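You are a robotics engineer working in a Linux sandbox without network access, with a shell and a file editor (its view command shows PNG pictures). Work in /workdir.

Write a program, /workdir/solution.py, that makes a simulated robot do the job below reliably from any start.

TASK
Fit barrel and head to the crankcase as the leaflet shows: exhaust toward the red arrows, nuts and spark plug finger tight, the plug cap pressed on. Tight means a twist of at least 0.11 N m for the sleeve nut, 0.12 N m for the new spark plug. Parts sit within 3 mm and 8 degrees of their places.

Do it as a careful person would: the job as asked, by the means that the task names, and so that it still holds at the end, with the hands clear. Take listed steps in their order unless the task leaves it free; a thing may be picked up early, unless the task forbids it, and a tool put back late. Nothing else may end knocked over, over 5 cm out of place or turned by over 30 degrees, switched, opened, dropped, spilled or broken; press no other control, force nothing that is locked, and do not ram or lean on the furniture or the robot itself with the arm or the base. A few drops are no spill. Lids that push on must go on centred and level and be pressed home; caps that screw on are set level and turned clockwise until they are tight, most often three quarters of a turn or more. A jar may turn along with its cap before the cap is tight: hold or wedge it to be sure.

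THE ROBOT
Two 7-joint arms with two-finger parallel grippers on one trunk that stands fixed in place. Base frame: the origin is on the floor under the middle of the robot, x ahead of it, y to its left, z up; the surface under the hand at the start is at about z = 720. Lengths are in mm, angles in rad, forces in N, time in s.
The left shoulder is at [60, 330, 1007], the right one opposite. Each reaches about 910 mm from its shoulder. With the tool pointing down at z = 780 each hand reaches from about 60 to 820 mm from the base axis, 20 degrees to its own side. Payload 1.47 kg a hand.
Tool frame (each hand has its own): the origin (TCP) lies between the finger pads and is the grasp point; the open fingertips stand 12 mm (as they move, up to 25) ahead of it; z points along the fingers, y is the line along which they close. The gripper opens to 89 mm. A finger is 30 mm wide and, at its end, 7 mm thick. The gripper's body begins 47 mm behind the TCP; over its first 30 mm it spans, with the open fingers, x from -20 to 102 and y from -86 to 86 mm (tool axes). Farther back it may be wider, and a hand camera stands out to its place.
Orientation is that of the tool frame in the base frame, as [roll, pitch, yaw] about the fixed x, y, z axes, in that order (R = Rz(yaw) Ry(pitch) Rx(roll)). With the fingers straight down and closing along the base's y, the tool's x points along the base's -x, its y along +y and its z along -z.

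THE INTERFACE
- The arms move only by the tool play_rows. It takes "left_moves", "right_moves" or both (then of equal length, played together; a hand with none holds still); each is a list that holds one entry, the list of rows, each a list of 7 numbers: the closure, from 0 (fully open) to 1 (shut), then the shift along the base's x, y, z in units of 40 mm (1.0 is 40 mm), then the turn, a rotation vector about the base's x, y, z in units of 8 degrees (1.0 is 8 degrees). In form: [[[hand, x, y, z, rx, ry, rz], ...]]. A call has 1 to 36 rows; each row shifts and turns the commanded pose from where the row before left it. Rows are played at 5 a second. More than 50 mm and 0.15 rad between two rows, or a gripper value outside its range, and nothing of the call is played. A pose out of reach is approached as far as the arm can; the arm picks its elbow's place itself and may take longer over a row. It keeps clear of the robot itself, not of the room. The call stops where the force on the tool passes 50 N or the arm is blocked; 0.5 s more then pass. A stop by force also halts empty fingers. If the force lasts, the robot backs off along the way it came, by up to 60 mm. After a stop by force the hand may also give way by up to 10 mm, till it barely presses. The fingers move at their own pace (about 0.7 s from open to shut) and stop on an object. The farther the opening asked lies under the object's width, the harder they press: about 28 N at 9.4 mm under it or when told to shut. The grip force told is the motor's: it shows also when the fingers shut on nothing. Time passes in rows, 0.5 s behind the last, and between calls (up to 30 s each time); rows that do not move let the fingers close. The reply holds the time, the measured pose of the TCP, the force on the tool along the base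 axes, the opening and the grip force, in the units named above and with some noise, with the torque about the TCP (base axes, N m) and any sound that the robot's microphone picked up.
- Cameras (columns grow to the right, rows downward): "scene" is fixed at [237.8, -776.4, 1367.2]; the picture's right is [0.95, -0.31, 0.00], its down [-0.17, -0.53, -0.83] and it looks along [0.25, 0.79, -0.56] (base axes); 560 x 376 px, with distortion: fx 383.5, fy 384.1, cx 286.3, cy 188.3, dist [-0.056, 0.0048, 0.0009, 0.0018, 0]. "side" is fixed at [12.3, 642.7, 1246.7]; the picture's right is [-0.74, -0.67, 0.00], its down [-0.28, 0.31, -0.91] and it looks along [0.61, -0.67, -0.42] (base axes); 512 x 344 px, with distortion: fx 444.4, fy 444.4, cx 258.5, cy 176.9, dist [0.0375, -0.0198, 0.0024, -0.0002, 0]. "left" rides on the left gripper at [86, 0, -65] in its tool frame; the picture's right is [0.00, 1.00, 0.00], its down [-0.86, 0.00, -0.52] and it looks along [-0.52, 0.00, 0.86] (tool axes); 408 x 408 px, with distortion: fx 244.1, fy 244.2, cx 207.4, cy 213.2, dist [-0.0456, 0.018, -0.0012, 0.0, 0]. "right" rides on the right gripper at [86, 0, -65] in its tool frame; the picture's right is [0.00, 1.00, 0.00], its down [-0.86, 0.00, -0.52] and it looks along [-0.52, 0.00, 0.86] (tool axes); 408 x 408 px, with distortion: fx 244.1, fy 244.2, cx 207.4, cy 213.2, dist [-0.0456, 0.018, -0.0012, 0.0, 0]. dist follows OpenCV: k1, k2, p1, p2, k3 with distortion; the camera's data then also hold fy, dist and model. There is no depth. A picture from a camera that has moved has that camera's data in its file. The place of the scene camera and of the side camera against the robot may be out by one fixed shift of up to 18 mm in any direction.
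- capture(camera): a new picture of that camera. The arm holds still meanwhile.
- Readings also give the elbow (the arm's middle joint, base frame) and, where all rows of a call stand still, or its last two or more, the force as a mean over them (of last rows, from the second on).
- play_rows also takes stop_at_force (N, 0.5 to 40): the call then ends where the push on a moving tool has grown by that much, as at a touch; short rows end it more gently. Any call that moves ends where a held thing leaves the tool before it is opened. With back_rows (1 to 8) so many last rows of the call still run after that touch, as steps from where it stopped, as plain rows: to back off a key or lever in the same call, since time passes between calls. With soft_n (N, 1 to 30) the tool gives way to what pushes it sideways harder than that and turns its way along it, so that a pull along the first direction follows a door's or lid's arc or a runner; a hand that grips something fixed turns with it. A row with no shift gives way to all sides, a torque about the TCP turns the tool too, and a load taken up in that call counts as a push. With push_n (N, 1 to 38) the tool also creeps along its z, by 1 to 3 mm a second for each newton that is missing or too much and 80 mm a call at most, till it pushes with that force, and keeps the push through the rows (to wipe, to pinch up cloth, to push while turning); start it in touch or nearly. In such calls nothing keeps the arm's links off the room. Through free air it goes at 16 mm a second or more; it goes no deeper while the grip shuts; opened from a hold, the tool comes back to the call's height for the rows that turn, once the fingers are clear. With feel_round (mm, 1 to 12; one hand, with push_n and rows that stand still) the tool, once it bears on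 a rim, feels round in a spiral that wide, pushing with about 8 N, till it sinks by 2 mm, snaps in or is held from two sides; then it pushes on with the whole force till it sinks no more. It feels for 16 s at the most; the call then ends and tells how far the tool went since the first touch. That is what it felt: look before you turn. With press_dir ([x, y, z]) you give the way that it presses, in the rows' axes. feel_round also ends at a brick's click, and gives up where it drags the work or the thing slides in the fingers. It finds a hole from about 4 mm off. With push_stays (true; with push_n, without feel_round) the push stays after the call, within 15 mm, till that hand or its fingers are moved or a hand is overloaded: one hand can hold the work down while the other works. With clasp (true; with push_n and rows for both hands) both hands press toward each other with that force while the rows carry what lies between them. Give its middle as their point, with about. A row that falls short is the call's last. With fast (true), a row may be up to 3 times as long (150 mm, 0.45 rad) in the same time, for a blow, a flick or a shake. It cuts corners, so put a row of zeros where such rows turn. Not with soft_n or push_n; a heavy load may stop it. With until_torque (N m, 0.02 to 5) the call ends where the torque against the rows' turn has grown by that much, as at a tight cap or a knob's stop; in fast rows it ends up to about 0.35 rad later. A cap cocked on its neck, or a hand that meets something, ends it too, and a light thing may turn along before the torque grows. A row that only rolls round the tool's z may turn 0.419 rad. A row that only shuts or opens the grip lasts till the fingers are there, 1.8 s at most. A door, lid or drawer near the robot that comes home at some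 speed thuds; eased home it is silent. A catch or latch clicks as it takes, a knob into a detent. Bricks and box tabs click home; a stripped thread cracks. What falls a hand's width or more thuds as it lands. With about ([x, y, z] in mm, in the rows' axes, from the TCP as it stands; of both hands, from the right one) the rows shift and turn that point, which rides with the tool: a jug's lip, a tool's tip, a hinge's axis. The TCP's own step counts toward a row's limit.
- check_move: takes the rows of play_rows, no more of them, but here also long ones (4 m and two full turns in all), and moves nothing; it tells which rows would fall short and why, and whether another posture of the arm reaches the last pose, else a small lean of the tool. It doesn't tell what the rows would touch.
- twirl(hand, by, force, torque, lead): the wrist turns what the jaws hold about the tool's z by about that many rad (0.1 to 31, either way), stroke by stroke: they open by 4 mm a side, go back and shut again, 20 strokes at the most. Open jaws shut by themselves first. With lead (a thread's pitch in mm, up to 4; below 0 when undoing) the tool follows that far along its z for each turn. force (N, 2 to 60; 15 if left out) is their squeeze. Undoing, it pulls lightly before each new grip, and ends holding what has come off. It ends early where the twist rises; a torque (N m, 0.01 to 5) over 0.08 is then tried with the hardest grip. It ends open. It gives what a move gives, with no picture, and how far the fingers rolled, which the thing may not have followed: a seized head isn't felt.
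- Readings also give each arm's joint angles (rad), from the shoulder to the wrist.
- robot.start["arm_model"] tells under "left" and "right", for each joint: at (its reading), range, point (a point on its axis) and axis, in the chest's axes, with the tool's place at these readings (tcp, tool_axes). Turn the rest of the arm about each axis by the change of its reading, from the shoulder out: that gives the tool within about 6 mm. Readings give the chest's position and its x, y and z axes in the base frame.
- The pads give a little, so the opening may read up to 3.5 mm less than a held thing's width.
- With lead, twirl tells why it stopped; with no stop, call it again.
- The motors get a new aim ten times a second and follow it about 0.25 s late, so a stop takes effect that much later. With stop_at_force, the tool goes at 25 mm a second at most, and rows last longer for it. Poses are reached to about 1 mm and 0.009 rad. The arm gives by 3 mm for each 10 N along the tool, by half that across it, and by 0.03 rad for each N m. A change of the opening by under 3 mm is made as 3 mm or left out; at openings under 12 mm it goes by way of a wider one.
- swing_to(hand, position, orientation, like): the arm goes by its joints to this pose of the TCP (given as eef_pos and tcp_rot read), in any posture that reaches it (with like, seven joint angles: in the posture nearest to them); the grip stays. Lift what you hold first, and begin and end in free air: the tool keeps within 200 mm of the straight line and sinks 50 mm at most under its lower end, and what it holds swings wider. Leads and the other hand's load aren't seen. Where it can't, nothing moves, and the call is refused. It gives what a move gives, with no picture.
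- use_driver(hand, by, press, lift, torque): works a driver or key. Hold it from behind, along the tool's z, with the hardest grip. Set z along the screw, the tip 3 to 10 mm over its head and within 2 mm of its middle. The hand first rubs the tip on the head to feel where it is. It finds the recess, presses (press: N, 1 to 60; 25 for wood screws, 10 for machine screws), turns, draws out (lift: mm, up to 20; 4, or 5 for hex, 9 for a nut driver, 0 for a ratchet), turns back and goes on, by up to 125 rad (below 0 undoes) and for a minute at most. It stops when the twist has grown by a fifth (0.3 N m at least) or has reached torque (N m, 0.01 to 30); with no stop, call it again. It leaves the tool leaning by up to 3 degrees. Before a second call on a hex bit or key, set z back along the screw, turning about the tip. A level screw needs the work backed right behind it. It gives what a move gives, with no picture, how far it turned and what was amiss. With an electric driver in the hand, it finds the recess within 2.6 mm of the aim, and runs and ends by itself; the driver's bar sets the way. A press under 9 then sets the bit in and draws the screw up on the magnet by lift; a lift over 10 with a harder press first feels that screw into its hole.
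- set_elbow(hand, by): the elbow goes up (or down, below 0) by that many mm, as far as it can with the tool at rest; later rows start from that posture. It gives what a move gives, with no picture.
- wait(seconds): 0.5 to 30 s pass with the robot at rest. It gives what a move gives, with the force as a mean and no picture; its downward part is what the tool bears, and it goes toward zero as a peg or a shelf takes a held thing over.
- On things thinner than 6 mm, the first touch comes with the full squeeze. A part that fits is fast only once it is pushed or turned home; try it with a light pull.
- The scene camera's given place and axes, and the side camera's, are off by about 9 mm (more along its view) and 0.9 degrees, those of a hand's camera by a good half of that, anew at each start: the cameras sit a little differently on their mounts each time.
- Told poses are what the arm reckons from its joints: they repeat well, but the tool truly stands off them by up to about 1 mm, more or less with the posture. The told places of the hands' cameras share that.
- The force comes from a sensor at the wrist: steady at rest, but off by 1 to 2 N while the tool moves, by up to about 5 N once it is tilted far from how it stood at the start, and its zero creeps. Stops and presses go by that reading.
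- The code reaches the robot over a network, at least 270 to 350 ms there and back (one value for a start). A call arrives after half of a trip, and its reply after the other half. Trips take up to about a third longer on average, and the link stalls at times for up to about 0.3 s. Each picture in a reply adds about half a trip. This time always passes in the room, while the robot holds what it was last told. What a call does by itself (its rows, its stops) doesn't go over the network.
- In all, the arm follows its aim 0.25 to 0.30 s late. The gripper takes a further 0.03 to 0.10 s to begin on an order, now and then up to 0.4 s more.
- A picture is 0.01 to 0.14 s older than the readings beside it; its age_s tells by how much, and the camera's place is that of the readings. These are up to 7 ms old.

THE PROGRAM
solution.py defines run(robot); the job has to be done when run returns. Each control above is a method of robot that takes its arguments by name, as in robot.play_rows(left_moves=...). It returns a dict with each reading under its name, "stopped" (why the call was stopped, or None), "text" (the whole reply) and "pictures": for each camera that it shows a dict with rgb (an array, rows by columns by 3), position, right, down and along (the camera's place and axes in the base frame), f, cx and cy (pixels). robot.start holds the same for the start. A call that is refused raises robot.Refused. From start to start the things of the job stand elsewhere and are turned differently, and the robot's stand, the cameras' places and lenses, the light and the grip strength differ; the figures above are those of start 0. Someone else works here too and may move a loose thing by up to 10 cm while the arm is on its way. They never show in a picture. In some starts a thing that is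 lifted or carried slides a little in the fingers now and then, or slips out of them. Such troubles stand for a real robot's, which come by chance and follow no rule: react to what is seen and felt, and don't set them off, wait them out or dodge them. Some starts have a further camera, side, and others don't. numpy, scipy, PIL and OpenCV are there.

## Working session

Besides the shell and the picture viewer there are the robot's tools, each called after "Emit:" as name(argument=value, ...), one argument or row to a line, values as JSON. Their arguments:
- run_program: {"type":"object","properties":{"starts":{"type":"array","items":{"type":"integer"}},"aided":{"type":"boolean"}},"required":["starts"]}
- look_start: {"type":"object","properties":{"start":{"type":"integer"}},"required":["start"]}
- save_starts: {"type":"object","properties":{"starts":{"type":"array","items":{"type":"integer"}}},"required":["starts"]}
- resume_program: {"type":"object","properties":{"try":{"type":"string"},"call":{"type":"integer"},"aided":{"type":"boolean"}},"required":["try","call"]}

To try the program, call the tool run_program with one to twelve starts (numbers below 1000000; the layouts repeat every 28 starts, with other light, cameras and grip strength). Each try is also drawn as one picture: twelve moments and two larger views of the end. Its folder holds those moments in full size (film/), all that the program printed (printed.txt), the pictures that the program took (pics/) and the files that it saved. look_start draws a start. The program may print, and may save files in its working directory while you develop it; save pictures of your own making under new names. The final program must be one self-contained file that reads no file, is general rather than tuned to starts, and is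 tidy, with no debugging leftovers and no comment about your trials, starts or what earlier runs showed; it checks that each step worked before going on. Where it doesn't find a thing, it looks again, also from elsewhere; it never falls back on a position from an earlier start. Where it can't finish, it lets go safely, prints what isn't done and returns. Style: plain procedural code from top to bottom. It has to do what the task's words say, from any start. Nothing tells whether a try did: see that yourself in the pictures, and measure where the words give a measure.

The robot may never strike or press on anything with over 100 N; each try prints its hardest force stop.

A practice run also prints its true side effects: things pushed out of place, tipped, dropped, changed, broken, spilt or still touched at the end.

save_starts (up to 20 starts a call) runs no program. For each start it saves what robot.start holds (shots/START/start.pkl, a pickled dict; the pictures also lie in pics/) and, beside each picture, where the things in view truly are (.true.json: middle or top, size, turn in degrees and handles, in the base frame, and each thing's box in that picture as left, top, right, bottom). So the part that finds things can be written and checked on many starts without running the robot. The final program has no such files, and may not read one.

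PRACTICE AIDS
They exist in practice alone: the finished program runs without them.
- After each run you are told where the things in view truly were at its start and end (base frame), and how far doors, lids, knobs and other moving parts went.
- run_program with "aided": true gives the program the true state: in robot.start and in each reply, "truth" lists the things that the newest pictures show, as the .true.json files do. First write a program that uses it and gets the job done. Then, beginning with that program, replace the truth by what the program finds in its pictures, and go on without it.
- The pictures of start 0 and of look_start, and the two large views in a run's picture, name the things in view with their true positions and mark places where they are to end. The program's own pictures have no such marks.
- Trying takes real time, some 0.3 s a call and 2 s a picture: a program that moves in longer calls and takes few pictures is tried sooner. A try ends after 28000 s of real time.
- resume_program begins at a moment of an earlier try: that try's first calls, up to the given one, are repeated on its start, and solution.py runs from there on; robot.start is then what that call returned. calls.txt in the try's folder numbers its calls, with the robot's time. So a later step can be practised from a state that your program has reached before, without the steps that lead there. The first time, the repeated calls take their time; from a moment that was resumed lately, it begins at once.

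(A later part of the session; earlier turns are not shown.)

```bash
cd /workdir; cat src/c_plan.py
```

```text
# ---------------------------------------------------------------- planning

RISE = 24.
SIGHT = [(-0.35, 0, 0.94), (-0.1, 0, 1), (-0.62, 0, 0.78), (-0.3, 0.35, 0.9), (-0.3, -0.35, 0.9)]


def options(p, R, cost, balls, lifts, without=None, least=0.5, hands=HANDS, near=False):
    """Of these tool poses, those that a hand reaches with room to spare at each lift: (cost, hand, index, posture).

    The posture is that at the last lift. After a trouble the order is shuffled a little, to try something else."""
    blocks, found = obstacles(without), []
    gap, clear = np.full((len(p), len(balls)), 40.), np.arange(len(p))
    for lift in lifts:
        places = p[clear, None] + lift * UP + balls[:, :3] @ R[clear].transpose(0, 2, 1)
        gap[clear] = np.minimum(gap[clear], gaps(places, balls[:, 3], blocks))
        clear = np.flatnonzero(gap.min(1) >= least)
        if not len(clear):
            return []
    cost = cost + (np.maximum(10 - gap[:, balls[:, 3] > 0], 0) / 6).max(1) ** 2 + np.maximum(3 - gap.min(1), 0) / 4
    for hand in hands:
        some = clear[np.linalg.norm(p[clear] - 270 * R[clear, :, 2] - shoulder(hand), axis=1) < 740]
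        some = some[np.argsort(cost[some])[:260]]
        if not len(some):
            continue
        around = np.vstack([blocks, other_arm(hand, W['home'][other(hand)])])
        first, short = inverse(hand, p[some] + lifts[-1] * UP, R[some])
        last, shorter = inverse(hand, p[some] + lifts[0] * UP, R[some], first)
        good = (short < 0.5) & (shorter < 0.5) & (hand_gap(p[some] + lifts[-1] * UP, R[some], balls, around) > least)
        total = cost[some] + W['dice'].uniform(0, 0.01 + W['shuffle'], len(some)) + 0.5 * (hand != W['busy'])
        total += near * np.abs(first - joints(hand)).max(1) / 3
        for q in (first, last):
            good &= usable(hand, q) & (arm_gap(hand, q, around) > 5)
            total += strain(hand, q)[0] / 2 + 4 * np.maximum(1 - q[:, 3], 0) + 2 * np.maximum(0.15 - q[:, 5], 0)
        found += [(total[k], hand, some[k], first[k]) for k in np.flatnonzero(good)]
    return sorted(found, key=lambda option: option[0])


def go(hand, q, p, R, width=None):
    """Parks the other arm and brings this one to a planned pose, with the jaws at this width."""
    park(other(hand))
    W['busy'] = hand
    if width is not None and width < opening(hand) - 2:
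        jaws(hand, width)
    travel(hand, q, p, R)
    if width is not None and width > opening(hand) + 2:
        jaws(hand, width)


def in_clear_view(places, target, blocks, skip=22.):
    """Whether the lines from these places to the target pass all blocks."""
    reach = np.linalg.norm(places - target, axis=1)[:, None]
    steps = skip + (reach - skip) * np.linspace(0, 1, 40) ** 1.3
    return gaps(target + steps[..., None] * unit(places - target)[:, None], np.zeros(40), blocks).min(1) > 3


def look_at(target, towards, distance, without=None, hands=HANDS, rays=SIGHT):
    """Takes a picture of the target from about this direction and distance, along one of these rays (tool frame)."""
    R = np.array([tool(yaw, tilt) for yaw in range(0, 360, 15) for tilt in (0, 14, 28, 42, 56)])
    way = np.concatenate([R @ ray for ray in unit(np.array(rays))])
    cost = (np.degrees(np.arccos(np.clip(-way @ unit(np.array(towards)), -1, 1))) / 9) ** 2
    cost += np.repeat(np.arange(len(rays)) / 4, len(R))
    R, places = np.tile(R, (len(rays), 1, 1)), target - distance * way
    keep = in_clear_view(places, target, obstacles(without, False)) & (cost < 40)
    p, R = (places - R @ CAMERA)[keep], R[keep]
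    found = options(p, R, cost[keep], hand_balls(OPEN), [0], least=14, hands=hands, near=True) if keep.any() else []
    for _, hand, k, q in found[:13:4]:
        try:
            go(hand, q, p[k], R[k], OPEN)
            return look(hand)
        except Trouble as trouble:
            print(trouble)
    raise Trouble('no pose from which to look at %s' % np.round(target))


def pinch(spot, yaw, tilt, depth, width):
    """The tool pose whose fingers reach that deep below a spot, with the spot midway across the pads."""
    R, slope, side = tool(yaw, tilt), np.tan(np.radians(np.abs(tilt))) + 1e-9, np.where(np.less(tilt, 0), -1., 1.)
    middle = (np.minimum(depth / slope, 30 * np.hypot(1, slope) - depth * slope) - depth * slope) / 2
    corner = tip(width) * R[..., 2] - 15 * side[..., None] * R[..., 0]
    return spot - np.multiply.outer(depth, UP) - (side * middle)[..., None] * turn(UP, yaw)[..., 0] - corner, R


def wall_grip(top, yaw, tilt, side):
    """The tool pose with one finger in the barrel's bore and one on the fins at that side."""
    t, depth = np.radians(tilt), 24 - 0.6 * tilt
    back = -15 * np.cos(t) - (depth + 15 * np.sin(t)) * np.tan(t)
    front = min(15 * np.cos(t), depth / np.tan(t + 1e-6))
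    inside = np.sqrt(23.4 ** 2 - ((front - back) / 2) ** 2)
    R = tool(yaw, tilt)
    return top + turn(UP, yaw) @ [-(back + front) / 2, side * (inside + 45) / 2, -depth] - R @ [0, 0, tip(45 - inside)], R


def grips(part):
    """Groups of ways to take a part so that it can be fitted at once: (width, opening, [(p, R, cost)])."""
    p, R, name, kind = part['p'], part['R'], part['kind'], KINDS[part['kind']]
    width, yaw, ways = kind['width'], heading(R[:, 0]), []
    raised = p[2] - kind['rest'] > ground(p) + 6
    if name.endswith('gasket'):
        for quarter in range(4):
            for tilt in (0, 8, 15, 22):
                Rt = tool(yaw + 90 * quarter, tilt)
                ways.append((p - Rt @ [0, 0, tip(width) - 6], Rt, abs(tilt - 8) / 10) if raised
                            else (*pinch(p, yaw + 90 * quarter, tilt, 1, width), tilt))
        return [(width, OPEN, ways)]
    if name == 'barrel':
        return [(width, 42, [(*wall_grip(p, yaw + 90 * quarter, tilt, side), tilt / 4 + quarter % 2)
                             for quarter in range(4) for side in (1, -1) for tilt in (0, 6, 10, 14, 18)])]
    if name == 'head':
        return [(width, OPEN, [(*pinch(p + 24.4 * UP, yaw + half, tilt, 9.4, width), tilt / 6)
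                               for half in (0, 180) for tilt in (0, 6, 10, 14, 18)])]
    if name == 'washer':
        for yaw in range(0, 360, 15):
            for tilt in (0, 6, 10, 14, 18, 23):
                Rt = tool(yaw, tilt)
                ways.append((p - Rt @ [-min(tilt, 10), 0, tip(width) - 4.5], Rt, tilt / 8) if raised
                            else (*pinch(p, yaw, tilt, 1, width), tilt))
        return [(width, 28, ways)]
    axis = R[:, 2]
    for yaw in range(0, 360, 15) if abs(axis[2]) > 0.95 else (heading(axis), heading(-axis)):
        for tilt in range(0, 61, 5):
            lean = np.degrees(np.arccos(np.clip(-tool(yaw, tilt)[:, 2] @ axis, -1, 1)))
            for less in (0, 1.2, 2.4) if lean < 58 else ():
                ways.append((*pinch(p + kind['hold'] * axis, yaw, tilt, kind['rest'] - 0.7 - less, width),
                             less + (max(lean - 42, 0) / 10) ** 2 + (max(tilt - 45, 0) / 10) ** 2))
    return [(width, width + spare, [(a, b, c + (14 - spare) / 3) for a, b, c in ways]) for spare in (14, 7) if ways]


def rough_grips(part):
    """Groups of ways to take a nut, the plug or the cap so as to lay it down better; bred to fit into tight places."""
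    p, axis, kind, dice = part['p'], part['R'][:, 2], KINDS[part['kind']], W['dice']
    half, thick, blocks, groups = kind['box'][1][2], 2 * kind['radius'], obstacles(part), []
    length, deepest = 2 * half * np.hypot(*axis[:2]), min(kind['rest'], 9) - 0.8
    for skew in range(-180, 180, 15):
        along, across = abs(np.sin(np.radians(skew))), abs(np.cos(np.radians(skew)))
        width = length * along + thick * max(across, abs(axis[2]))
        awkward = (1 - abs(axis[2])) * (5 * along * across + 2 * along) * length / 34
        balls = np.vstack([hand_balls(min(width + 9, OPEN)), hand_balls(width)[:35]])
        far = 0.7 * half * (along < 0.3)
        low, high = np.array([[-7, -20, -28, 2, -10, -5, -far * (part['kind'] != 'plug')], [7, 65, 28, deepest, 10, 5, far]])
        genes = np.vstack([dice.uniform(low, high, (60, 7)), [[0, tilt, 0, deepest, 0, 0, 0] for tilt in (0, 15, 30, 45)]])
        for spread in (0.15, 0.1, 0.07, 0.05, 0.03, 0):
            wide, tilt, lean, depth, aside, over, slide = genes.T
            yaw = heading(axis) + skew + wide
            forth, left = np.moveaxis(turn(UP, yaw), 2, 0)[:2]
            spot = p + np.outer(slide - 9.8 * (part['kind'] == 'plug' and along < 0.3), axis)
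            aside = aside * np.clip(1 - np.abs(tilt) / 25, 0, 1)
            place, R = pinch(spot + aside[:, None] * forth + over[:, None] * left, yaw, tilt, depth, width)
            roll = Rotation.from_rotvec(forth * np.radians(lean)[:, None]).as_matrix()
            place, R = spot + np.einsum('nij,nj->ni', roll, place - spot), roll @ R
            cost = awkward + (np.abs([wide / 7, (tilt - 15) / 25, lean / 9, aside / 6, over / 2.5, slide / 7]).sum(0)
                              + (deepest - depth) / 1.5)
            gap = np.minimum(hand_gap(place, R, balls, blocks), hand_gap(place + RISE * UP, R, balls, blocks))
            wrist = np.min([np.linalg.norm(place - 270 * R[..., 2] - shoulder(hand), axis=1) for hand in HANDS], 0)
            best = np.argsort(cost + 3 * np.maximum(0.6 - gap, 0) + np.maximum(wrist - 690, 0) / 5)[:10]
            if gap[best].max() < -160 * spread:
                break
            genes = np.vstack([genes[best], np.clip(np.repeat(genes[best], 5, 0)
                                                    + dice.normal(0, spread, (50, 7)) * (high - low), low, high)])
        groups.append((width, min(width + 9, OPEN), list(zip(place[best], R[best], cost[best]))))
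    return groups


def ground(p):
    """The height of the board, or beside it of the bench."""
    x, y, _ = (p - at(-30, 0, 0)) @ W['engine'][1]
    return BOARD if abs(x) < 165 and abs(y) < 390 else BENCH


def grip_options(part, groups, room):
    """The grips that can be made, best first."""
    found = []
    for width, wide, ways in groups:
        p, R, cost = map(np.array, zip(*ways))
        rise = {'barrel': 36, 'head': 30}.get(part['kind'], RISE)
        balls = np.vstack([hand_balls(wide), hand_balls(width)])
        found += [dict(cost=total, hand=hand, p=p[k], R=R[k], q=q, width=width, opening=wide, rise=rise)
                  for total, hand, k, q in options(p, R, cost, balls, [0, 8, rise], part, room)]
    return sorted(found, key=lambda grip: grip['cost'])


def in_tool(p, R, part):
    """A part's pose in the frame of the tool at p, R."""
    return dict(kind=part['kind'], p=R.T @ (part['p'] - p), R=R.T @ part['R'])


def seat_options(hand, held, place, had):
    """Tool poses that bring a held part to where it is let go on the engine; had: the part's axes before."""
    name, kind = held['kind'], KINDS[held['kind']]
    yaws = np.arange(0., 360, 360 / {'barrel': 1, 'head': 2, 'base gasket': 4, 'head gasket': 4}.get(name, 24))
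    R = W['exhaust'] @ turn(UP, yaws) @ held['R'].T
    cost = np.zeros(len(R))
    if name.endswith('gasket'):
        cost = 4. * (np.einsum('nij,ij->n', R @ held['R'], had) < 2)
    p = [place[0], place[1], kind['low']] - R @ held['p']
    rise = kind['entry'] - kind['low'] + 14
    balls = hand_balls(min(kind['width'] + 8, OPEN))
    return [dict(cost=total, p=p[k] + rise * UP, R=R[k], q=q)
            for total, _, k, q in options(p, R, cost, balls, np.linspace(0, rise, 5), None, 0.3, [hand])]


def best_grip(part, groups, room, onward):
    """The grip that is best together with the poses that onward(hand, held) offers for the held part, or None."""
    best, least, tried = None, np.inf, set()
    for grip in grip_options(part, groups, room):
        held = in_tool(grip['p'], grip['R'], part)
        axes = held['R'] if part['kind'] == 'barrel' else held['R'][:, 2]
        key = (grip['hand'], *np.round(axes.ravel() * 20))
        if grip['cost'] > least - 0.5 or len(tried) > (8 if best else 80):
            break
        if key not in tried:
            tried.add(key)
            for option in onward(grip['hand'], held)[:1]:
                if grip['cost'] + option['cost'] < least:
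                    best, least = grip, grip['cost'] + option['cost']
    return best


def plan_fitting(part, place):
    """The best grip with which a hand can take the part straight to its place, if there is one."""
    return best_grip(part, grips(part), 0.3, lambda hand, held: seat_options(hand, held, place, part['R']))


def laying_options(hand, held, place, width):
    """Tool poses that lay a held part on a free spot of the board from which it is easy to take to its place."""
    kind, ways = KINDS[held['kind']], []
    fitter = shoulder(min(HANDS, key=lambda side: abs(np.linalg.norm((place - shoulder(side))[:2]) - 480)))
    spots = np.array([at(x, y, BOARD) for x in (-150, -115, -70, -20, 25) for y in range(-345, 346, 46)])
    blocks = obstacles()
    room = gaps(spots[:, None], np.zeros(1), blocks[blocks[:, 8] > BOARD + 1] * [1, 1, 1, 1, 1, 1, 1, 0, 1], 150)[:, 0]
    spare = room - np.linalg.norm(np.abs(kind['box']).max(0)[:2] if 'radius' not in kind else kind['box'][1][2])
    turns = [tool(yaw, tilt) for yaw in range(0, 360, 20) for tilt in (0, 15, 30, 45)]
    if 'radius' not in kind:
        turns = turn(UP, np.arange(0., 360, 30)) @ held['R'].T
    for spot, free in zip(spots[spare > 5], spare[spare > 5]):
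        outward = (spot - fitter) * [1, 1, 0]
        for R in turns:
            axis = R @ held['R'][:, 2]
            cost = abs(np.linalg.norm(outward) - 560) / 120 + max(60 - free, 0) / 15
            height = kind['rest']
            if 'radius' in kind:
                off = np.degrees(np.arccos(np.clip(-unit(axis * [1, 1, 0]) @ unit(outward), -1, 1)))
                cost += (off / 40) ** 2 + 4 * abs(axis[2]) + 50 * (abs(axis[2]) > 0.8)
                height = kind['box'][1][2] * abs(axis[2]) + kind['rest'] * np.hypot(*axis[:2])
            ways.append((spot + (height + 3) * UP - R @ held['p'], R, cost))
    if not ways:
        return []
    p, R, cost = map(np.array, zip(*sorted(ways, key=lambda way: way[2])[:1500]))
    return [dict(cost=total, p=p[k] + 25 * UP, R=R[k], q=q)
            for total, _, k, q in options(p, R, cost, hand_balls(min(width + 12, OPEN)), [0, 25], None, 0, [hand])]


def plan_shifting(part, place):
    """The best grip with which a hand can lay a part that lies awkwardly somewhere better."""
    kind = KINDS[part['kind']]
    for least in (0.3, 0.3, -1, -2.5):
        grip = best_grip(part, rough_grips(part) if 'radius' in kind else grips(part), least,
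                         lambda hand, held: laying_options(hand, held, place, kind['width']))
        if grip:
            return grip
    raise Trouble('no way to take the %s' % part['kind'])


def plan_strokes(spot, width, depth):
    """How to turn an upright hexagon whose top is at spot when it is home: hand, tilt, first yaw, sweep, posture."""
    balls = hand_balls(1.155 * width + 7)
    for tilt, sweep in ((0, 240), (0, 120), (10, 120), (18, 120), (26, 120), (16, 60), (24, 60), (32, 60)):
        yaws = np.arange(-240, 241, 20)
        p, R = map(np.array, zip(*[pinch(spot, yaw, tilt, depth, width) for yaw in yaws]))
        found, plans = options(p, R, 0. * yaws, balls, [0, 8, 30]), []
        for hand in HANDS:
            reached = {k: (cost, q) for cost, side, k, q in found if side == hand}
            for first in reached:
                arc = [reached.get(first - k) for k in range(sweep // 20 + 2)]
                if all(arc) and np.abs(np.diff([q for _, q in arc], axis=0)).max() < 1:
                    plans.append((np.mean([cost for cost, _ in arc]), hand, tilt, yaws[first], sweep, arc[0][1]))
        if plans:
            return min(plans, key=lambda plan: plan[0])[1:]
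    raise Trouble('no hand reaches the place to turn it')
```

```bash
cd /workdir; cat src/d_find.py
```

```text
# ----------------------------------------------------------- finding things

def grid(middle, half_x, half_y, cell):
    """Points of a level plane; rows run along y."""
    x, y = np.meshgrid(np.arange(-half_x, half_x + cell / 2, cell), np.arange(-half_y, half_y + cell / 2, cell))
    return middle + np.stack([x, y, 0 * x], -1)


def plan_view(view, kind, points):
    """A channel of a picture, laid out on a grid of points, and which of them are in sight."""
    pixels = project(view, points).astype(np.float32)
    return cv2.remap(channel(view, kind), pixels, None, cv2.INTER_LINEAR), in_sight(view, pixels)


def search(views, shape, kind, points, yaws, count=3, blur=0.8):
    """The poses on a grid in which a flat shape lies best on the pictures' edges: (score, p, R), best first."""
    cell, slopes, cover = points[0, 1, 0] - points[0, 0, 0], 0, 0
    for view in views:
        image, shown = plan_view(view, kind, points)
        slope = np.array(np.gradient(cv2.GaussianBlur(image, None, blur))[::-1])
        slopes, cover = slopes - shown * slope / (np.hypot(*slope) + 5 / (1 + blur)), cover + shown
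    slopes, reach = np.float32(slopes / np.maximum(cover, 1) ** 0.8), int(np.hypot(*shape[:, :2].T).max() / cell) + 1
    scores = []
    for R in turn(UP, np.array(yaws, float)):
        column, row = np.round(shape[:, :3] @ R.T / cell).astype(int).T[:2] + reach
        stamps = np.zeros((2, 2 * reach + 1, 2 * reach + 1), np.float32)
        np.add.at(stamps, (slice(None), row, column), (shape[:, 3:6] @ R.T).T[:2] / len(shape))
        scores.append(sum(cv2.filter2D(slope, -1, stamp, borderType=cv2.BORDER_CONSTANT)
                          for slope, stamp in zip(slopes, stamps)))
    best, found = np.max(scores, 0), []
    for _ in range(count):
        row, column = np.unravel_index(best.argmax(), best.shape)
        found.append((best[row, column], points[row, column], turn(UP, yaws[np.argmax([s[row, column] for s in scores])])))
        cv2.circle(best, (int(column), int(row)), max(reach // 2, 2), -1, -1)
    return found


def place_engine(p, R):
    W['engine'] = (np.array([p[0], p[1], 0.]), R)
    W['fixtures'] = fixtures()
    W['built']['studs'] = [block(at(*stud), 4, 4, STUD_TOP, DECK, 4) for stud in STUDS]
    W['built']['piston'] = [block(at(0, 0, 0), 23, 23, 873.5, corner=23)]


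def spot_engine():
    """Finds the crankcase's green plate roughly; while the pictures leave a doubt, takes more from high up."""
    W['fixtures'] = {'bench': block([0, 0], 2000, 2000, 950, R=np.eye(3)),
                     'beyond': block([1100, 0], 500, 2000, 1200, R=np.eye(3))}
    views = [look(camera) for camera in W['robot'].start['pictures']]
    room, votes = grid(np.array([550., 50., PLATE]), 400, 600, 4), []
    for hand, x, y in ((None, 0, 0), ('left', 400, 100), ('right', 400, -100), ('left', 330, 300), ('right', 330, 0)):
        if hand:
            p, R = np.array([x, y, 1060.]), tool(180 - y / 8)
            go(hand, inverse(hand, p[None], R[None])[0][0], p, R)
            views = [look(hand)]
        votes += [(max(score - 0.3, 1e-3) * (2 if view['hand'] else 1), p)
                  for view in views for score, p, _ in search([view], PLATE_EDGE, 'green', room, [-5, 0, 5], 2, 2.5)]
        weights, places = map(np.array, zip(*votes))
        agree = np.linalg.norm(places[:, None] - places, axis=2) < 55
        support = agree @ weights
        best = agree[support.argmax()]
        if support.max() > 0.4 + 1.5 * support[~best].max(initial=0):
            return np.average(places[best], 0, weights[best]), np.eye(3)
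    raise Trouble('the crankcase was not found')


def calibrate(hand):
    """Measures how the hand's camera sits, by the fingers against the board, and the board's colour in its pictures."""
    side, found = np.sign(shoulder(hand)[1]), []
    spots = [at(-30, y, BOARD) for y in (-270, -200, -130, 130 * side, 250 * side, -300)]
    for spot in sorted(spots, key=lambda spot: np.linalg.norm(spot - shoulder(hand)) > 780):
        try:
            view = look_at(spot, UP, 235, hands=[hand], rays=[(-0.75, 0, 0.66)])
        except Trouble:
            continue
        pixels = project(view, grid(at(-30, 0, BOARD), 140, 360, 8))
        colours = np.array([sample(view['rgb'][..., k], pixels[in_sight(view, pixels)]) for k in range(3)]).T
        W['wood'][hand] = np.float32(np.median(colours / colours.mean(1, keepdims=True).clip(1), 0))
        found.append(mount_from_fingers(view))
        if sum(max(score - 0.75, 0) for _, _, score in found) > 0.25:
            break
    if not found or max(score for _, _, score in found) < 0.6:
        raise Trouble('the %s camera could not be measured' % hand)
    places, axes, scores = map(np.array, zip(*found))
    W['mount'][hand] = (np.average(places, 0, scores ** 20), Rotation.from_matrix(axes).mean(scores ** 20).as_matrix())


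def find_engine():
    """Finds the crankcase, and the side of it that the red arrows mark."""
    place_engine(*spot_engine())
    W['unseen'] = [block(at(-30, 0, 0), 190, 420, 825), block(at(0, 0, 0), 60, 60, 950)]
    for hand in HANDS:
        calibrate(hand)
    views = []
    for towards in ((-0.4, 0, 1), (0, 0.5, 1), (0, -0.5, 1), (0.3, 0, 1)):
        views.append(look_at(at(0, 0, STUD_TOP + 5), towards, 160))
        _, p, R = search(views, PLATE_EDGE, 'green', grid(at(0, 0, PLATE), 150, 160, 2), range(-12, 13, 3), 1)[0]
        p, R, score = fit(views, PLATE_BODY, 'green', p, R)
        sides = [min(np.percentile([plan_view(view, 'red', p + grid([-62, y, 0], 12, 16, 1.5) @ side.T)[0]
                                    for view in views], 97) for y in (-50, 50))
                 for side in R @ turn(UP, [0, 90, 180, 270])]
        if score > 0.55 and max(sides) > 15 + 2 * np.median(sides).clip(0):
            place_engine(p, R)
            W['unseen'] = [block(at(-30, 240, 0), 190, 180, 825)]
            W['exhaust'] = R @ turn(UP, 90 * np.argmax(sides))
            return
    raise Trouble('the plate with the red arrows was not found')


def lying(yaw, slope=0.):
    """The axes of a nut, the plug or the cap whose top end points that way."""
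    return turn(UP, yaw) @ turn([0, 1, 0], 90 - slope) @ turn(UP, 30)


def resting(name, p):
    """Where a part at about this place has its origin: on its holder, if that is there, else on the ground."""
    heights = [z for x, y, z in HOLDERS.get(name, ()) if np.linalg.norm((at(x, y, z) - p)[:2]) < KINDS[name]['width'] / 3]
    return np.array([p[0], p[1], heights[0] if heights else ground(p) + KINDS[name]['rest']])


def patches(view, name, points):
    """Brass patches of about a nut's size, or red ones of the cap's, on a grid: (score, p, R)."""
    (red, shown), (brass, _), (grey, _) = (plan_view(view, kind, points) for kind in ('red', 'brass', 'grey'))
    mask = (brass > np.minimum(12 + 0.2 * grey, 42)) & (red < 0.55 * brass) if name == 'nut' else red > 15 + 0.55 * grey
    mask = cv2.morphologyEx(np.uint8(mask & shown), cv2.MORPH_CLOSE, np.ones((5, 5)))
    count, labels = cv2.connectedComponents(cv2.morphologyEx(mask, cv2.MORPH_OPEN, np.ones((3, 3))))
    cell, found = points[0, 1, 0] - points[0, 0, 0], []
    for label in range(1, count):
        patch = points[labels == label]
        share = len(patch) * cell ** 2 / (560 if name == 'nut' else 900)
        if 0.2 < share < 3.5:
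            spread, axes = np.linalg.eigh(np.cov(patch.T))
            if 2.2 ** 2 < spread[1] < 13 ** 2:
                steep = unit(view['place'] - patch.mean(0))[2]
                found.append((min(share, 1) * steep, patch.mean(0), lying(heading(axes[:, 2]))))
    return found


def plug_likeness(view, p, R):
    """How much a place looks like the plug: a white insulator, a grey hexagon and a dark thread in a row."""
    pieces = [p + np.outer(np.linspace(a, b, 9), R[:, 2]) for a, b in ((0, 22), (-19, -7), (-31, -24))]
    white, _, dark = (np.median(seen(view, 'grey', piece)) + 1 for piece in pieces)
    neutral = min(tint(view, 'steel', piece) for piece in pieces)
    return np.prod(np.clip([2.2 * (white - dark) / (white + dark), neutral / 0.22, white / 150], 0, 1))


# For each kind of part: the height at which it is looked for, the turns that are tried, and the least score.
SOUGHT = {'base gasket': (745.5, range(0, 90, 10), 0.45), 'barrel': (815, range(0, 90, 6), 0.5),
          'head gasket': (745.5, range(0, 90, 10), 0.38), 'head': (760, range(0, 180, 6), 0.29),
          'washer': (743.6, [0], 0.68), 'nut': (740, None, 0.18), 'plug': (742, range(0, 360, 15), 0.5),
          'cap': (742, None, 0.2)}


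def spot(view, name, middle, half_x, half_y):
    """What may be loose parts of one kind, in a stretch of the bench round that middle: (score, p, R)."""
    (height, yaws, least), kind = SOUGHT[name], KINDS[name]
    points = grid(middle * [1, 1, 0] + height * UP, half_x, half_y, 1.5)
    if name == 'plug':
        found = [(score, p, lying(heading(R[:, 0]))) for score, p, R in search([view], INSULATOR, 'white', points, yaws, 12)]
        found = [(score * plug_likeness(view, p, R), p, R) for score, p, R in found]
    elif yaws is None:
        found = patches(view, name, points)
    else:
        found = search([view], kind['shape'], kind['colour'], points, yaws, 5 if name == 'washer' else 1)
    engine = np.array([W['fixtures']['case'], W['fixtures']['shaft'], *sum(W['built'].values(), [])])
    return [(score, p, R) for score, p, R in found if score > least and in_clear_view(view['place'][None], p, engine, 0)[0]]


def loose(name):
    return [part for part in W['loose'] if part['kind'] == name]


def survey():
    """Looks over the board, and on from elsewhere while some are missing, and lists the parts still to be fitted."""
    views, found = [], {name: [] for name in W['wanted']}
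    for k, (x, y, z) in enumerate([(-30, 270, 830), (125, 70, 745), (125, -70, 745), (-30, -270, 745), (-120, -30, 745),
                                   (-120, 300, 830), (-130, 110, 830), (90, -340, 745), (-130, -340, 745),
                                   (70, 320, 830), (0, -130, 745), (0, 130, 830)]):
        try:
            views.append(look_at(at(x, y, z) + W['shuffle'] * W['dice'].uniform(-5, 5, 3), UP, 1060 - z))
        except Trouble as trouble:
            print(trouble)
            continue
        parts = []
        for name in found:
            found[name] += [(*each, views[-1]) for each in spot(views[-1], name, at(-5, 0, 0), 200, 460)]
            apart = 24 if name in ('nut', 'washer') else np.inf
            for _, p, R, view in sorted(found[name], key=lambda each: -each[0]):
                if all(np.linalg.norm(p - part['p']) > apart for part in parts if part['kind'] == name):
                    parts.append(dict(kind=name, p=p, R=R, view=view))
        if k >= 4 and all(sum(part['kind'] == name for part in parts) >= W['wanted'].count(name) for name in found):
            break
    if not views:
        raise Trouble('the board could not be looked at')
    for part in parts:
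        kind, view = KINDS[part['kind']], part.pop('view')
        if 'radius' not in kind:
            part['p'], part['R'], _ = fit([view], kind['shape'], kind['colour'], resting(part['kind'], part['p']), part['R'])
        if part['kind'] == 'barrel':
            W['unseen'] = [block(part['p'], 71, 71, 795, corner=71)]
    W['loose'] = parts
    if not W['leaflet']:
        above = [view for view in views if (view['place'] - at(70, 0, 0)) @ W['engine'][1][:, 0] > 0]
        yaws = heading(W['engine'][1][:, 0]) + np.arange(-3, 3.1, 0.5)
        for score, p, R in search(above, LEAFLET_EDGE, 'light', grid(at(173, 110, 850), 20, 110, 1), yaws, 1, 2) if above else ():
            if score > 0.7:
                W['leaflet'] = (p * [1, 1, 0], R)
                W['fixtures'] = fixtures()


def exhaust_seen(view, p, R):
    """Whether the brown stub shows on the barrel's side at -x; None if the picture does not show that side."""
    points = p + (grid(np.zeros(3), 7, 7, 2)[..., ::-1] + [-46, 0, -43]).reshape(-1, 3) @ R.T
    if unit(view['place'] - points.mean(0)) @ -R[:, 0] > 0.17 and in_sight(view, project(view, points)).all():
        return bool(tint(view, 'red', points) > 0.04)


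def examine_barrel(part):
    """Finds out on which side the barrel's exhaust is, by looking at its corners in turn."""
    sides, known = part['R'] @ turn(UP, [0, 90, 180, 270]), {}
    corners = sorted(-sides[:, :, 0] - sides[:, :, 1], key=lambda corner: corner[0])
    for corner in corners[:1] + corners[:0:-1]:
        try:
            view = look_at(part['p'] - 30 * UP, corner + 1.35 * UP, 230, part)
        except Trouble as trouble:
            print(trouble)
            continue
        p, R, score = fit([view], BARREL, 'light', part['p'], part['R'], (3, 3, 0, 0, 0, 3))
        if score < 0.4 or np.linalg.norm(p - part['p']) > 6:
            raise Trouble('the barrel is not where it was')
        for k, side in enumerate(sides):
            known[k] = known.get(k) if exhaust_seen(view, p, side) is None else exhaust_seen(view, p, side)
        likely = [k for k in known if known[k]] or [k for k in known if known[k] is None]
        if len(likely) == 1:
            part['R'], W['unseen'] = sides[likely[0]], []
            return True
    raise Trouble("the barrel's exhaust was not found")


def outline(part):
    """The shape and channel by which a loose part is fitted; off the board, only the plug's insulator stands out."""
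    ends = part['p'] + np.outer([-30, 30], part['R'][:, 2])
    if part['kind'] == 'plug' and min(map(ground, ends)) < BOARD:
        return PLUG[3:4], 'white'
    return KINDS[part['kind']]['shape'], KINDS[part['kind']]['colour']


def fit_rod(part, views, spots):
    """Fits a nut, the plug or the cap, seen at these spots in the views, as lying, leaning or standing."""
    kind, (shape, colour), fits = KINDS[part['kind']], outline(part), []
    flat = ground(part['p']) + kind['rest']
    for height, slope, bonus in ((flat, 0, 0.1), (BOARD + 4, 25, 0), (BOARD + 4, -25, 0),
                                 (ground(part['p']) + kind['box'][1][2], 90, 0)):
        p = np.mean([on_level(view, project(view, place), height)[0] for view, place in zip(views, spots)], 0)
        p, R, score = fit(views, shape, colour, p, lying(heading(part['R'][:, 2]), slope), (9, 9, 2, 12, 12, 12),
                          (12, 8, 5, 3, 2))
        fits.append((score + bonus, p, R))
    score, p, R = max(fits, key=lambda each: each[0])
    if abs(R[2, 2]) < 0.12 and abs(p[2] - flat) < 3:
        p, R, _ = fit(views, shape, colour, resting(part['kind'], p), lying(heading(R[:, 2])), spans=(4, 3, 2))
    part.update(p=p, R=R)
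    return score


def bore_seen(view, p, R):
    """How much of a bore shows in a nut's end at -z; None if the picture does not show that end well."""
    face = p - 17 * R[:, 2]
    inner, outer = (face + np.vstack([ring(r)[:, :3] for r in radii]) @ R.T for radii in ((1.8, 2.6, 3.3), (5.2, 6)))
    if unit(view['place'] - face) @ -R[:, 2] > 0.34 and in_sight(view, project(view, outer)).all():
        return 1 - np.percentile(seen(view, 'grey', inner), 20) / (np.median(seen(view, 'grey', outer)) + 1e-6)


def examine_rod(part):
    """Measures how a nut, the plug or the cap lies; returns whether it also showed which way round it is."""
    name, views, spots, axis = part['kind'], [], [], unit(part['R'][:, 2] * [1, 1, 0])
    across = np.cross(UP, axis)
    for aside in [1.1 * axis, -1.1 * axis] * (name == 'nut') + [0.4 * across, -0.4 * across, 0.4 * axis, -0.4 * axis]:
        try:
            view = look_at(part['p'], UP + aside, 150 if name == 'nut' else 180, part)
        except Trouble as trouble:
            print(trouble)
            continue
        near = [each for each in spot(view, name, part['p'], 75, 75) if np.linalg.norm((each[1] - part['p'])[:2]) < 28]
        if near:
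            _, p, R = min(near, key=lambda each: np.linalg.norm(each[1] - part['p']) - 20 * each[0])
            views, spots = views + [view], spots + [p]
            if len(views) == 1:
                part['R'] = R
        elif not views:
            break
        if len(views) > 1 and np.linalg.norm(views[-1]['place'] - views[0]['place']) > 45:
            break
    if not views or fit_rod(part, views, spots) < 0.35:
        raise Trouble('the %s is not where it was' % name)
    p, ways = part['p'], [part['R'], part['R'] @ turn([1, 0, 0], 180)]
    if name == 'cap':
        nubs = [sum(seen(view, 'grey', p + np.outer([24.5, 25.5, 26.5], R[:, 2])).mean() for view in views) for R in ways]
        part['R'] = ways[np.argmin(nubs)]
    if name == 'nut':
        bores = [[bore_seen(view, p, R) for view in views] for R in ways]
        first, second = (max([each for each in end if each is not None], default=0.22) for end in bores)
        part['R'] = ways[int(second > first)]
        return abs(first - second) > 0.09
    return True


def examine(part):
    """Looks closely at a loose part, where the survey does not tell enough; returns whether its pose is now known."""
    if part['kind'] == 'barrel':
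        return examine_barrel(part)
    return 'radius' not in KINDS[part['kind']] or examine_rod(part)
```

```bash
cd /workdir; cat src/e_hand.py; cat src/y_main.py
```

```text
# ---------------------------------------------------------------- handling

def felt(hand):
    """The force on the tool; a mean, where the last call gave one."""
    return np.array(W['now'].get(hand + '_mean force', W['now'][hand + '_contact_force']), float)


def gripping(hand):
    return opening(hand) > W['asked'][hand] + 1.5 and W['now'][hand + '_grip_force'] > 8


def check_grip():
    if not gripping(W['held']['hand']):
        raise Trouble('the %s slipped out of the fingers' % W['held']['kind'])


def slide(hand, distance, step, limit):
    """Lowers the hand in steps, giving way sideways, till it is that far down or is held up; returns the way left."""
    play(hand, [STILL] * 2)
    zero, left, give = felt(hand), distance, np.zeros(3)
    bottom = pose(hand)[0][2] - distance
    for _ in range(int(2 * distance / step) + 12):
        if left < 0.5:
            break
        length = min(step, left)
        rows = int(np.ceil(length / 2))
        guard = dict(stop_at_force=limit + 2) if rows > 1 else {}
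        stopped = play(hand, [((give - length * UP) / rows, np.zeros(3))] * rows + [STILL] * 2, **guard)
        before, left, push = left, pose(hand)[0][2] - bottom, felt(hand) - zero
        if W['held']:
            check_grip()
        if before - left < 1 if stopped else push[2] > limit:
            break
        give = 0.12 * push * [1, 1, 0] * (np.hypot(*push[:2]) > 1.2 and not stopped)
    return left


def take(part, grip):
    """Takes a loose part with a planned grip, put right by a last look, and lifts it."""
    hand, name, kind = grip['hand'], part['kind'], KINDS[part['kind']]
    go(hand, grip['q'], grip['p'] + grip['rise'] * UP, grip['R'], grip['opening'])
    p, R, score = fit([look(hand)], *outline(part), part['p'], part['R'], (4, 4, 0, 0, 0, 6 * (name != 'washer')))
    turned = R @ part['R'].T
    if score < 0.35 or np.linalg.norm(p - part['p']) > 6 or np.linalg.norm(rotvec(turned)) > 0.2:
        raise Trouble('the %s is not where it was' % name)
    goal, Rg = p + turned @ (grip['p'] - part['p']), turned @ grip['R']
    part.update(p=p, R=R)
    settle(hand, np.zeros(3), goal + (grip['rise'] - 6) * UP, Rg, 0.6)
    left = slide(hand, pose(hand)[0][2] - goal[2], 30, 6)
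    if left < 2.5:
        jaws(hand, max(grip['width'] - kind['squeeze'], 0))
    if left >= 2.5 or not gripping(hand) or ('rough' not in grip and abs(opening(hand) - grip['width']) > 4):
        jaws(hand, grip['opening'])
        shift(hand, grip['rise'] * UP)
        raise Trouble('the fingers did not get hold of the %s' % name)
    missed = Rg.T @ (pose(hand)[0] - goal) * [1, 0, 1]
    W['held'] = dict(in_tool(goal + Rg @ missed, Rg, part), hand=hand, had=part['R'])
    W['loose'] = [each for each in W['loose'] if each is not part]
    must_move(hand, goal + grip['rise'] * UP, step=8)
    check_grip()


def load_pose():
    """The place and axes of the held part."""
    held = W['held']
    p, R = pose(held['hand'])
    return p + R @ held['p'], R @ held['R']


def measure_load(in_doubt=False):
    """Measures how the part sits in the fingers; that it has slid there must show clearly, unless it is suspected."""
    check_grip()
    held = W['held']
    hand, kind = held['hand'], KINDS[held['kind']]
    view, (p, R), (tcp, Rt) = look(hand), load_pose(), pose(hand)
    ray, pads = unit(p - view['place']), tcp + 18 * Rt[:, 2]
    across = unit(np.cross(Rt[:, 1], ray))
    basis = np.array([across, np.cross(ray, across), ray]).T
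    firm = fit([view], kind['shape'], kind['colour'], p, R, (1, 0.5, 0.25, 0.5, 1, 0.5), (5, 3, 2, 2), basis)
    slid = max((fit([view], kind['shape'], kind['colour'], pads + swung @ (p - pads) + far * Rt[:, 2], swung @ R,
                    (5, 0.7, 3, 0.7, 7, 0.7), (9, 5, 3, 2, 2), basis)
                for far in (-4, 0, 4, 9) for swung in turn(Rt[:, 1], [0, -10, 10])), key=lambda each: each[2])
    plain = kind['width'] > 25 or (in_doubt and 'radius' in kind)
    p, R, score = slid if slid[2] > (firm[2] + 0.08 if plain else 1.4 * firm[2] + 0.15) else firm
    if score > (0.3 if kind['width'] > 25 or 'radius' in kind else 0.6):
        held.update(in_tool(tcp, Rt, dict(held, p=p, R=R)))
    return view


def let_go(lift):
    hand = W['held']['hand']
    jaws(hand, min(opening(hand) + 9, OPEN))
    W['held'] = None
    shift(hand, lift * UP, step=10)


def lay_down(place):
    """Lays the held part on a free spot of the board."""
    held = W['held']
    hand, name = held['hand'], held['kind']
    for option in laying_options(hand, held, place, opening(hand))[:1]:
        travel(hand, option['q'], option['p'], option['R'])
        slide(hand, 29, 30, 4)
        p, R = load_pose()
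        W['loose'].insert(0, dict(kind=name, p=resting(name, p), R=lying(heading(R[:, 2])) if 'radius' in KINDS[name] else R))
        return let_go(30)
    raise Trouble('no room to lay the %s down' % name)


def fetch(name, place):
    """Takes a part of this kind so that it can be fitted; one that lies awkwardly is first laid somewhere better."""
    for shifts in range(4):
        if not loose(name):
            raise Trouble('no %s was found' % name)
        part = loose(name)[W['dice'].integers(len(loose(name))) if W['shuffle'] > 1 and not shifts else 0]
        grip = plan_fitting(part, place) if examine(part) else None
        if grip:
            return take(part, grip)
        take(part, dict(plan_shifting(part, place), rough=True))
        lay_down(place)
    raise Trouble('the %s could not be laid so as to fit it' % name)


def upright(hand):
    """The tool's axes, turned so that the held part is upright and, if it is square, in line with the studs."""
    axes = load_pose()[1]
    R = align(axes[:, 2], UP)
    if KINDS[W['held']['kind']]['width'] > 25:
        R = turn(UP, 45 - (heading(W['engine'][1].T @ R @ axes[:, 0]) + 45) % 90) @ R
    return R @ pose(hand)[1]


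def feel_on(place):
    """Tries the held part at the likeliest spot round its place, then at the next likeliest, until it goes on."""
    held = W['held']
    hand, kind, misses = held['hand'], KINDS[held['kind']], []
    for k in range(18):
        if k % 6 == 0:
            view, aim = measure_load(k > 0), place * [1, 1, 0] + (kind['entry'] + 2.5) * UP
            if 'head' not in W['wanted']:
                p, _, score = fit([view], HEAD, 'light', at(0, 0, HEAD_FOOT), W['exhaust'], (1, 1, 0, 0, 0, 0), (3, 2, 2))
                aim += (p - at(0, 0, HEAD_FOOT)) * np.clip(score / 0.5, 0, 1)
            spots, R = grid(aim, 4.2, 4.2, 0.3).reshape(-1, 3), upright(hand)
        chance = np.exp(-np.linalg.norm(spots - aim, axis=1) ** 2 / 5)
        for miss, push in misses:
            away = (spots - miss) * [1, 1, 0]
            chance *= (1 - 0.93 * np.exp(-(np.linalg.norm(away, axis=1) / 1.2) ** 4)) * (1 + 0.5 * np.tanh(away @ push))
        settle(hand, held['p'], spots[chance.argmax()], turn(UP, W['dice'].normal(0, 0.4 * (k > 5))) @ R)
        zero = felt(hand)
        if slide(hand, 6, 0.8, kind['touch']) < 1:
            return
        misses.append((load_pose()[0], (felt(hand) - zero) / 2))
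        shift(hand, (aim[2] + 1 - load_pose()[0][2]) * UP)
    raise Trouble('the %s did not go on' % held['kind'])


def press(hand, most):
    """Presses down, harder step by step, till a snap is heard or the force is that high; then eases off."""
    play(hand, [STILL] * 2)
    zero = felt(hand)
    for _ in range(40):
        stopped = play(hand, [(-0.8 * UP, np.zeros(3)), STILL, STILL])
        if 'snap' in W['heard'] or stopped or (felt(hand) - zero)[2] > most:
            break
    if 'snap' in W['heard']:
        shift(hand, -1.5 * UP)
    for _ in range(6):
        if (felt(hand) - zero)[2] > 4:
            shift(hand, (felt(hand) - zero)[2] / 5 * UP, step=3)


def put_on(place):
    """Brings the held part over its place, feels for the way on and slides it down."""
    held = W['held']
    hand, name, kind = held['hand'], held['kind'], KINDS[held['kind']]
    measure_load()
    seats = seat_options(hand, held, place, held['had'])
    if not seats:
        raise Trouble('the %s cannot be fitted in this grip' % name)
    travel(hand, seats[0]['q'], seats[0]['p'], seats[0]['R'])
    feel_on(place)
    for _ in range(3):
        slide(hand, load_pose()[0][2] - kind['low'] + 3 * (kind['low'] == kind['home']), kind['step'], kind['push'])
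        measure_load()
        if load_pose()[0][2] < kind['low'] + 3:
            return
    raise Trouble('the %s did not slide down' % name)


def press_cap(place):
    """Presses on the cap's top with the shut fingers, for a cap that takes more than a grip on its sides can give."""
    poses = [(*pinch(place * [1, 1, 0] + 1022 * UP, yaw, tilt, 0, 0), tilt / 8)
             for yaw in range(0, 360, 20) for tilt in (0, 10, 20, 30)]
    p, R, cost = map(np.array, zip(*poses))
    for _, hand, k, q in options(p, R, cost, hand_balls(0), [6, 20], least=0)[:1]:
        go(hand, q, p[k] + 20 * UP, R[k], 0)
        settle(hand, np.zeros(3), p[k] + 5 * UP, R[k], 0.6)
        slide(hand, 12, 1.5, 2)
        press(hand, 43)
        shift(hand, 25 * UP, step=10)
    if 'snap' not in W['heard']:
        raise Trouble('the cap did not snap on')


def twist(hand, place):
    """The torque on the tool about the upright axis through a place."""
    return W['now'][hand + '_wrist_torque'][2] + np.cross(pose(hand)[0] - place, felt(hand))[2] / 1000


def screw_in(name, place):
    """Turns a nut or the plug clockwise, stroke by stroke, until it is tight."""
    top, width, depth, pitch = THREADS[name]
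    spot, wide, own = place * [1, 1, 0] + top * UP, 1.155 * width + 7, W['built'][len(W['wanted'])]
    hexagon = own.pop(0)
    try:
        hand, tilt, first, sweep, q = plan_strokes(spot, width, depth)
    finally:
        own.insert(0, hexagon)

    def grip_pose(turned):
        return pinch(spot + pitch * (sweep - turned) / 360 * UP, first - turned, tilt, depth, width)

    def arc(start, end, **guard):
        """Lets the jaws move, then turns the hand round the part; an open hand is first put back on the arc."""
        count = int(np.ceil(abs(end - start) / (8.4 if tilt else 23.7)))
        p, R = map(np.array, zip(pose(hand), *map(grip_pose, np.linspace(start, end, count + 1))))
        rows = list(zip(np.diff(p, axis=0), rotvec(R[1:] @ R[:-1].transpose(0, 2, 1))))
        rows[0] = tuple(0.7 * part for part in rows[0]) if not gripping(hand) else STILL
        return play(hand, [STILL] + rows + [STILL] * 2, **guard)

    p, R = grip_pose(0)
    go(hand, q, p + 30 * UP, R, wide)
    settle(hand, np.zeros(3), p + 24 * UP, R, 0.6)
    if slide(hand, pose(hand)[0][2] - p[2], 30, 5) > 2:
        raise Trouble('the fingers did not get round the %s' % name)
    turned, skewed, enough = 0, False, FINGER_TIGHT
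    for _ in range(14 * 360 // sweep):
        zero, pull, creeps = twist(hand, spot), felt(hand), 3 * skewed
        W['asked'][hand] = width - 12
        for step in range(32):
            if turned > (sweep + 16 if creeps else sweep - 2):
                break
            stopped = arc(turned, turned + 3) if creeps else arc(turned, sweep, until_torque=0.13)
            if not gripping(hand):
                raise Trouble('the %s is not in the fingers' % name)
            turned = (first - heading(pose(hand)[1][:, 0]) + 60) % 360 - 60
            torque, skewed = twist(hand, spot) - zero, opening(hand) > 1.05 * width
            if creeps and torque > enough:
                jaws(hand, wide)
                return shift(hand, 30 * UP, step=10)
            creeps = max(creeps - 1, 2 * bool(stopped), torque > 0.05 or skewed) * (step < 24)
        enough = max(enough - 0.01 * skewed, FINGER_TIGHT - 0.04)
        spot += 0.08 * (felt(hand) - pull) * [1, 1, 0]
        start = (turned + 30 * (opening(hand) > 1.09 * width) + 5) % 60 - 5
        W['asked'][hand] = wide
        arc(turned, start)
        turned = start
    raise Trouble('the %s did not get tight' % name)


# Of each threaded part: the height of its hexagon's top when home, its width, how deep it is gripped, its pitch.
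THREADS = {'nut': (952.4, 14, 10.5, 1.25), 'plug': (957, 21, 9, 1.25)}
FINGER_TIGHT = 0.19
GRIP_PRESS = 22


# ------------------------------------------------------------------ the job

def begin(robot):
    W.clear()
    W.update(robot=robot, now=robot.start, dice=np.random.default_rng(0), shuffle=0., busy=None, held=None, loose=[],
             unseen=[], leaflet=None, built={}, mount={}, wood={}, asked=dict.fromkeys(HANDS, OPEN), heard='',
             wanted=['base gasket', 'barrel', 'head gasket', 'head'] + ['washer'] * 4 + ['nut'] * 4 + ['plug', 'cap'])
    learn_arms(robot.start)
    W['home'] = {hand: inverse(hand, shoulder(hand)[None] * [1, 1.7, 1] + [190, 0, 90],
                               tool(40 * np.sign(shoulder(hand)[1]))[None])[0][0] for hand in HANDS}


def room_taken(name, place, proud):
    """The blocks round a part on the engine; a round one may stand proud of its final height."""
    if name == 'barrel':
        return [block(place, 45, 45, BARREL_TOP, corner=16), block(place - 57 * W['exhaust'][:, 0], 14, 14, 873, 843)]
    if name == 'head':
        return [block(place, 45, 45, 930.6, corner=10), block(place, 13.7, 13.7, 940.2, corner=13.7)]
    pieces = {'nut': [(8, 952.5)], 'plug': [(12, 957.2), (6, 995.5)], 'cap': [(10, 1016)]}.get(name, [])
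    return [block(place, radius, radius, top + proud, corner=radius) for radius, top in pieces]


def washer_seen(view, home):
    """Whether a washer's rim shows round a stud, on the side toward the head's corner."""
    out = turn(UP, heading(home - at(0, 0, 0)) + np.arange(-75, 76, 7.5))[:, :, 0]
    spokes, rims = np.arange(7, 12.6, 0.25)[:, None, None] * out, []
    for middle in grid(home, 2.4, 2.4, 0.4).reshape(-1, 3):
        shade = np.log(seen(view, 'grey', middle + spokes) + 8)
        fall = np.median(shade[:-4] - shade[4:], axis=1)
        rims.append(fall[3:5].max() - np.median(fall))
    return max(rims) > 0.12


def shows_in_place(name, place):
    """Looks at a part on the engine, from up to three sides, till it is seen to be home."""
    kind = KINDS[name]
    home, round_one = place * [1, 1, 0] + kind['home'] * UP, 'radius' in kind
    for yaw in np.add([0, 50, -50], 12 * W['shuffle']):
        if name == 'washer':
            outward = turn(UP, yaw / 2) @ unit(place - at(0, 0, 0))
            if washer_seen(look_at(home + 25 * UP, UP + 0.3 * outward, 130), home):
                return True
            continue
        towards = UP - (1.2 if round_one else 0.9 if name == 'barrel' else 0.4) * turn(UP, yaw) @ W['exhaust'][:, 0]
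        view = look_at(home * [1, 1, 0] + max(home[2] + 30 * round_one, STUD_TOP + 8) * UP, towards, 150)
        doubt = (0.3, 0.3, 6, 0, 0, 20 * (name != 'cap')) if round_one else (2, 2, 2, 0, 0, 2)
        p, R, score = max((fit([view], kind['shape'], kind['colour'], home + rise * UP, W['exhaust'] @ turn(UP, spin), doubt)
                           for rise in (0, 7) for spin in (0, 20, 40)[:3 if name in THREADS else 1]),
                          key=lambda each: each[2])
        if score > 0.33 and abs(p[2] - home[2]) < (6 if name.endswith('gasket') else 3):
            return name != 'barrel' or exhaust_seen(view, p, R) is not False
    return False


def install(name, place):
    """Fits one part and checks it; what an earlier attempt got done is not done again."""
    kind, step = KINDS[name], len(W['wanted'])
    if step not in W['built']:
        if not W['held']:
            fetch(name, place)
        W['heard'] = ''
        put_on(place)
        if kind['width'] > 25:
            W['engine'] = (load_pose()[0] * [1, 1, 0], W['engine'][1])
        W['built'][step] = room_taken(name, place, 9 if name in THREADS else 2)
        if name == 'cap':
            press(W['held']['hand'], GRIP_PRESS)
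        let_go(kind['entry'] - kind['low'] + 14)
    if name in THREADS:
        screw_in(name, place)
    if name == 'cap' and 'snap' not in W['heard']:
        press_cap(place)
    if not shows_in_place(name, place):
        raise Trouble('the %s does not show in its place' % name)
    W['built'][step] = room_taken(name, place, 0)


def get_clear():
    """Opens a hand that grips something fixed, and lifts it till it and its load are clear of things."""
    hand = W['busy']
    play(hand, [STILL] * 3)
    if W['held'] and (not gripping(hand) or len(W['wanted']) in W['built']):
        W['held'] = None
    if not W['held'] and gripping(hand):
        jaws(hand, min(opening(hand) + 9, OPEN))
    for _ in range(6):
        if W['held'] and np.linalg.norm((load_pose()[0] - at(0, 0, 0))[:2]) < 50:
            rise = KINDS[W['held']['kind']]['entry'] + 14 - load_pose()[0][2]
            if rise > 2:
                shift(hand, rise * UP, step=5, stop_at_force=12)


def recover(name, place):
    """After a trouble: frees the hand, lays down what it can take again, and looks at the loose parts anew."""
    get_clear()
    if W['held'] and name not in HOLDERS and ('radius' in KINDS[name] or W['shuffle'] % 2 == 0):
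        lay_down(place)
    if not W['held']:
        survey()
        if len(loose(name)) >= W['wanted'].count(name):
            W['built'].pop(len(W['wanted']), None)


def look_round():
    for attempt in range(3):
        try:
            W['shuffle'] = float(attempt)
            if 'exhaust' not in W:
                find_engine()
            return survey()
        except Trouble as trouble:
            print(trouble)
    raise Trouble('the work was not found')


def do_job():
    while W['wanted']:
        name = W['wanted'][0]
        place = at(*STUDS[4 - W['wanted'].count(name)]) if name in ('washer', 'nut') else at(0, 0, 0)
        for attempt in range(7):
            try:
                W['shuffle'] = float(attempt)
                if attempt:
                    recover(name, place)
                install(name, place)
                break
            except Trouble as trouble:
                print(trouble)
        else:
            raise Trouble('the %s could not be fitted' % name)
        W['wanted'].pop(0)
        checkpoint(name)


def finish():
    """Lays down what is still held, and takes both arms out of the way."""
    try:
        if W['held']:
            get_clear()
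        if W['held']:
            lay_down(at(0, 0, 0))
    except Trouble as trouble:
        print(trouble)
    for hand in sorted(HANDS, key=lambda hand: hand != W['busy']):
        try:
            park(hand)
        except Trouble as trouble:
            print(trouble)


def run(robot):
    begin(robot)
    try:
        look_round()
        checkpoint('survey')
        do_job()
    except Trouble as trouble:
        print('Stopped: %s. Not done: %s.' % (trouble, ', '.join(W['wanted'])))
    finish()
```

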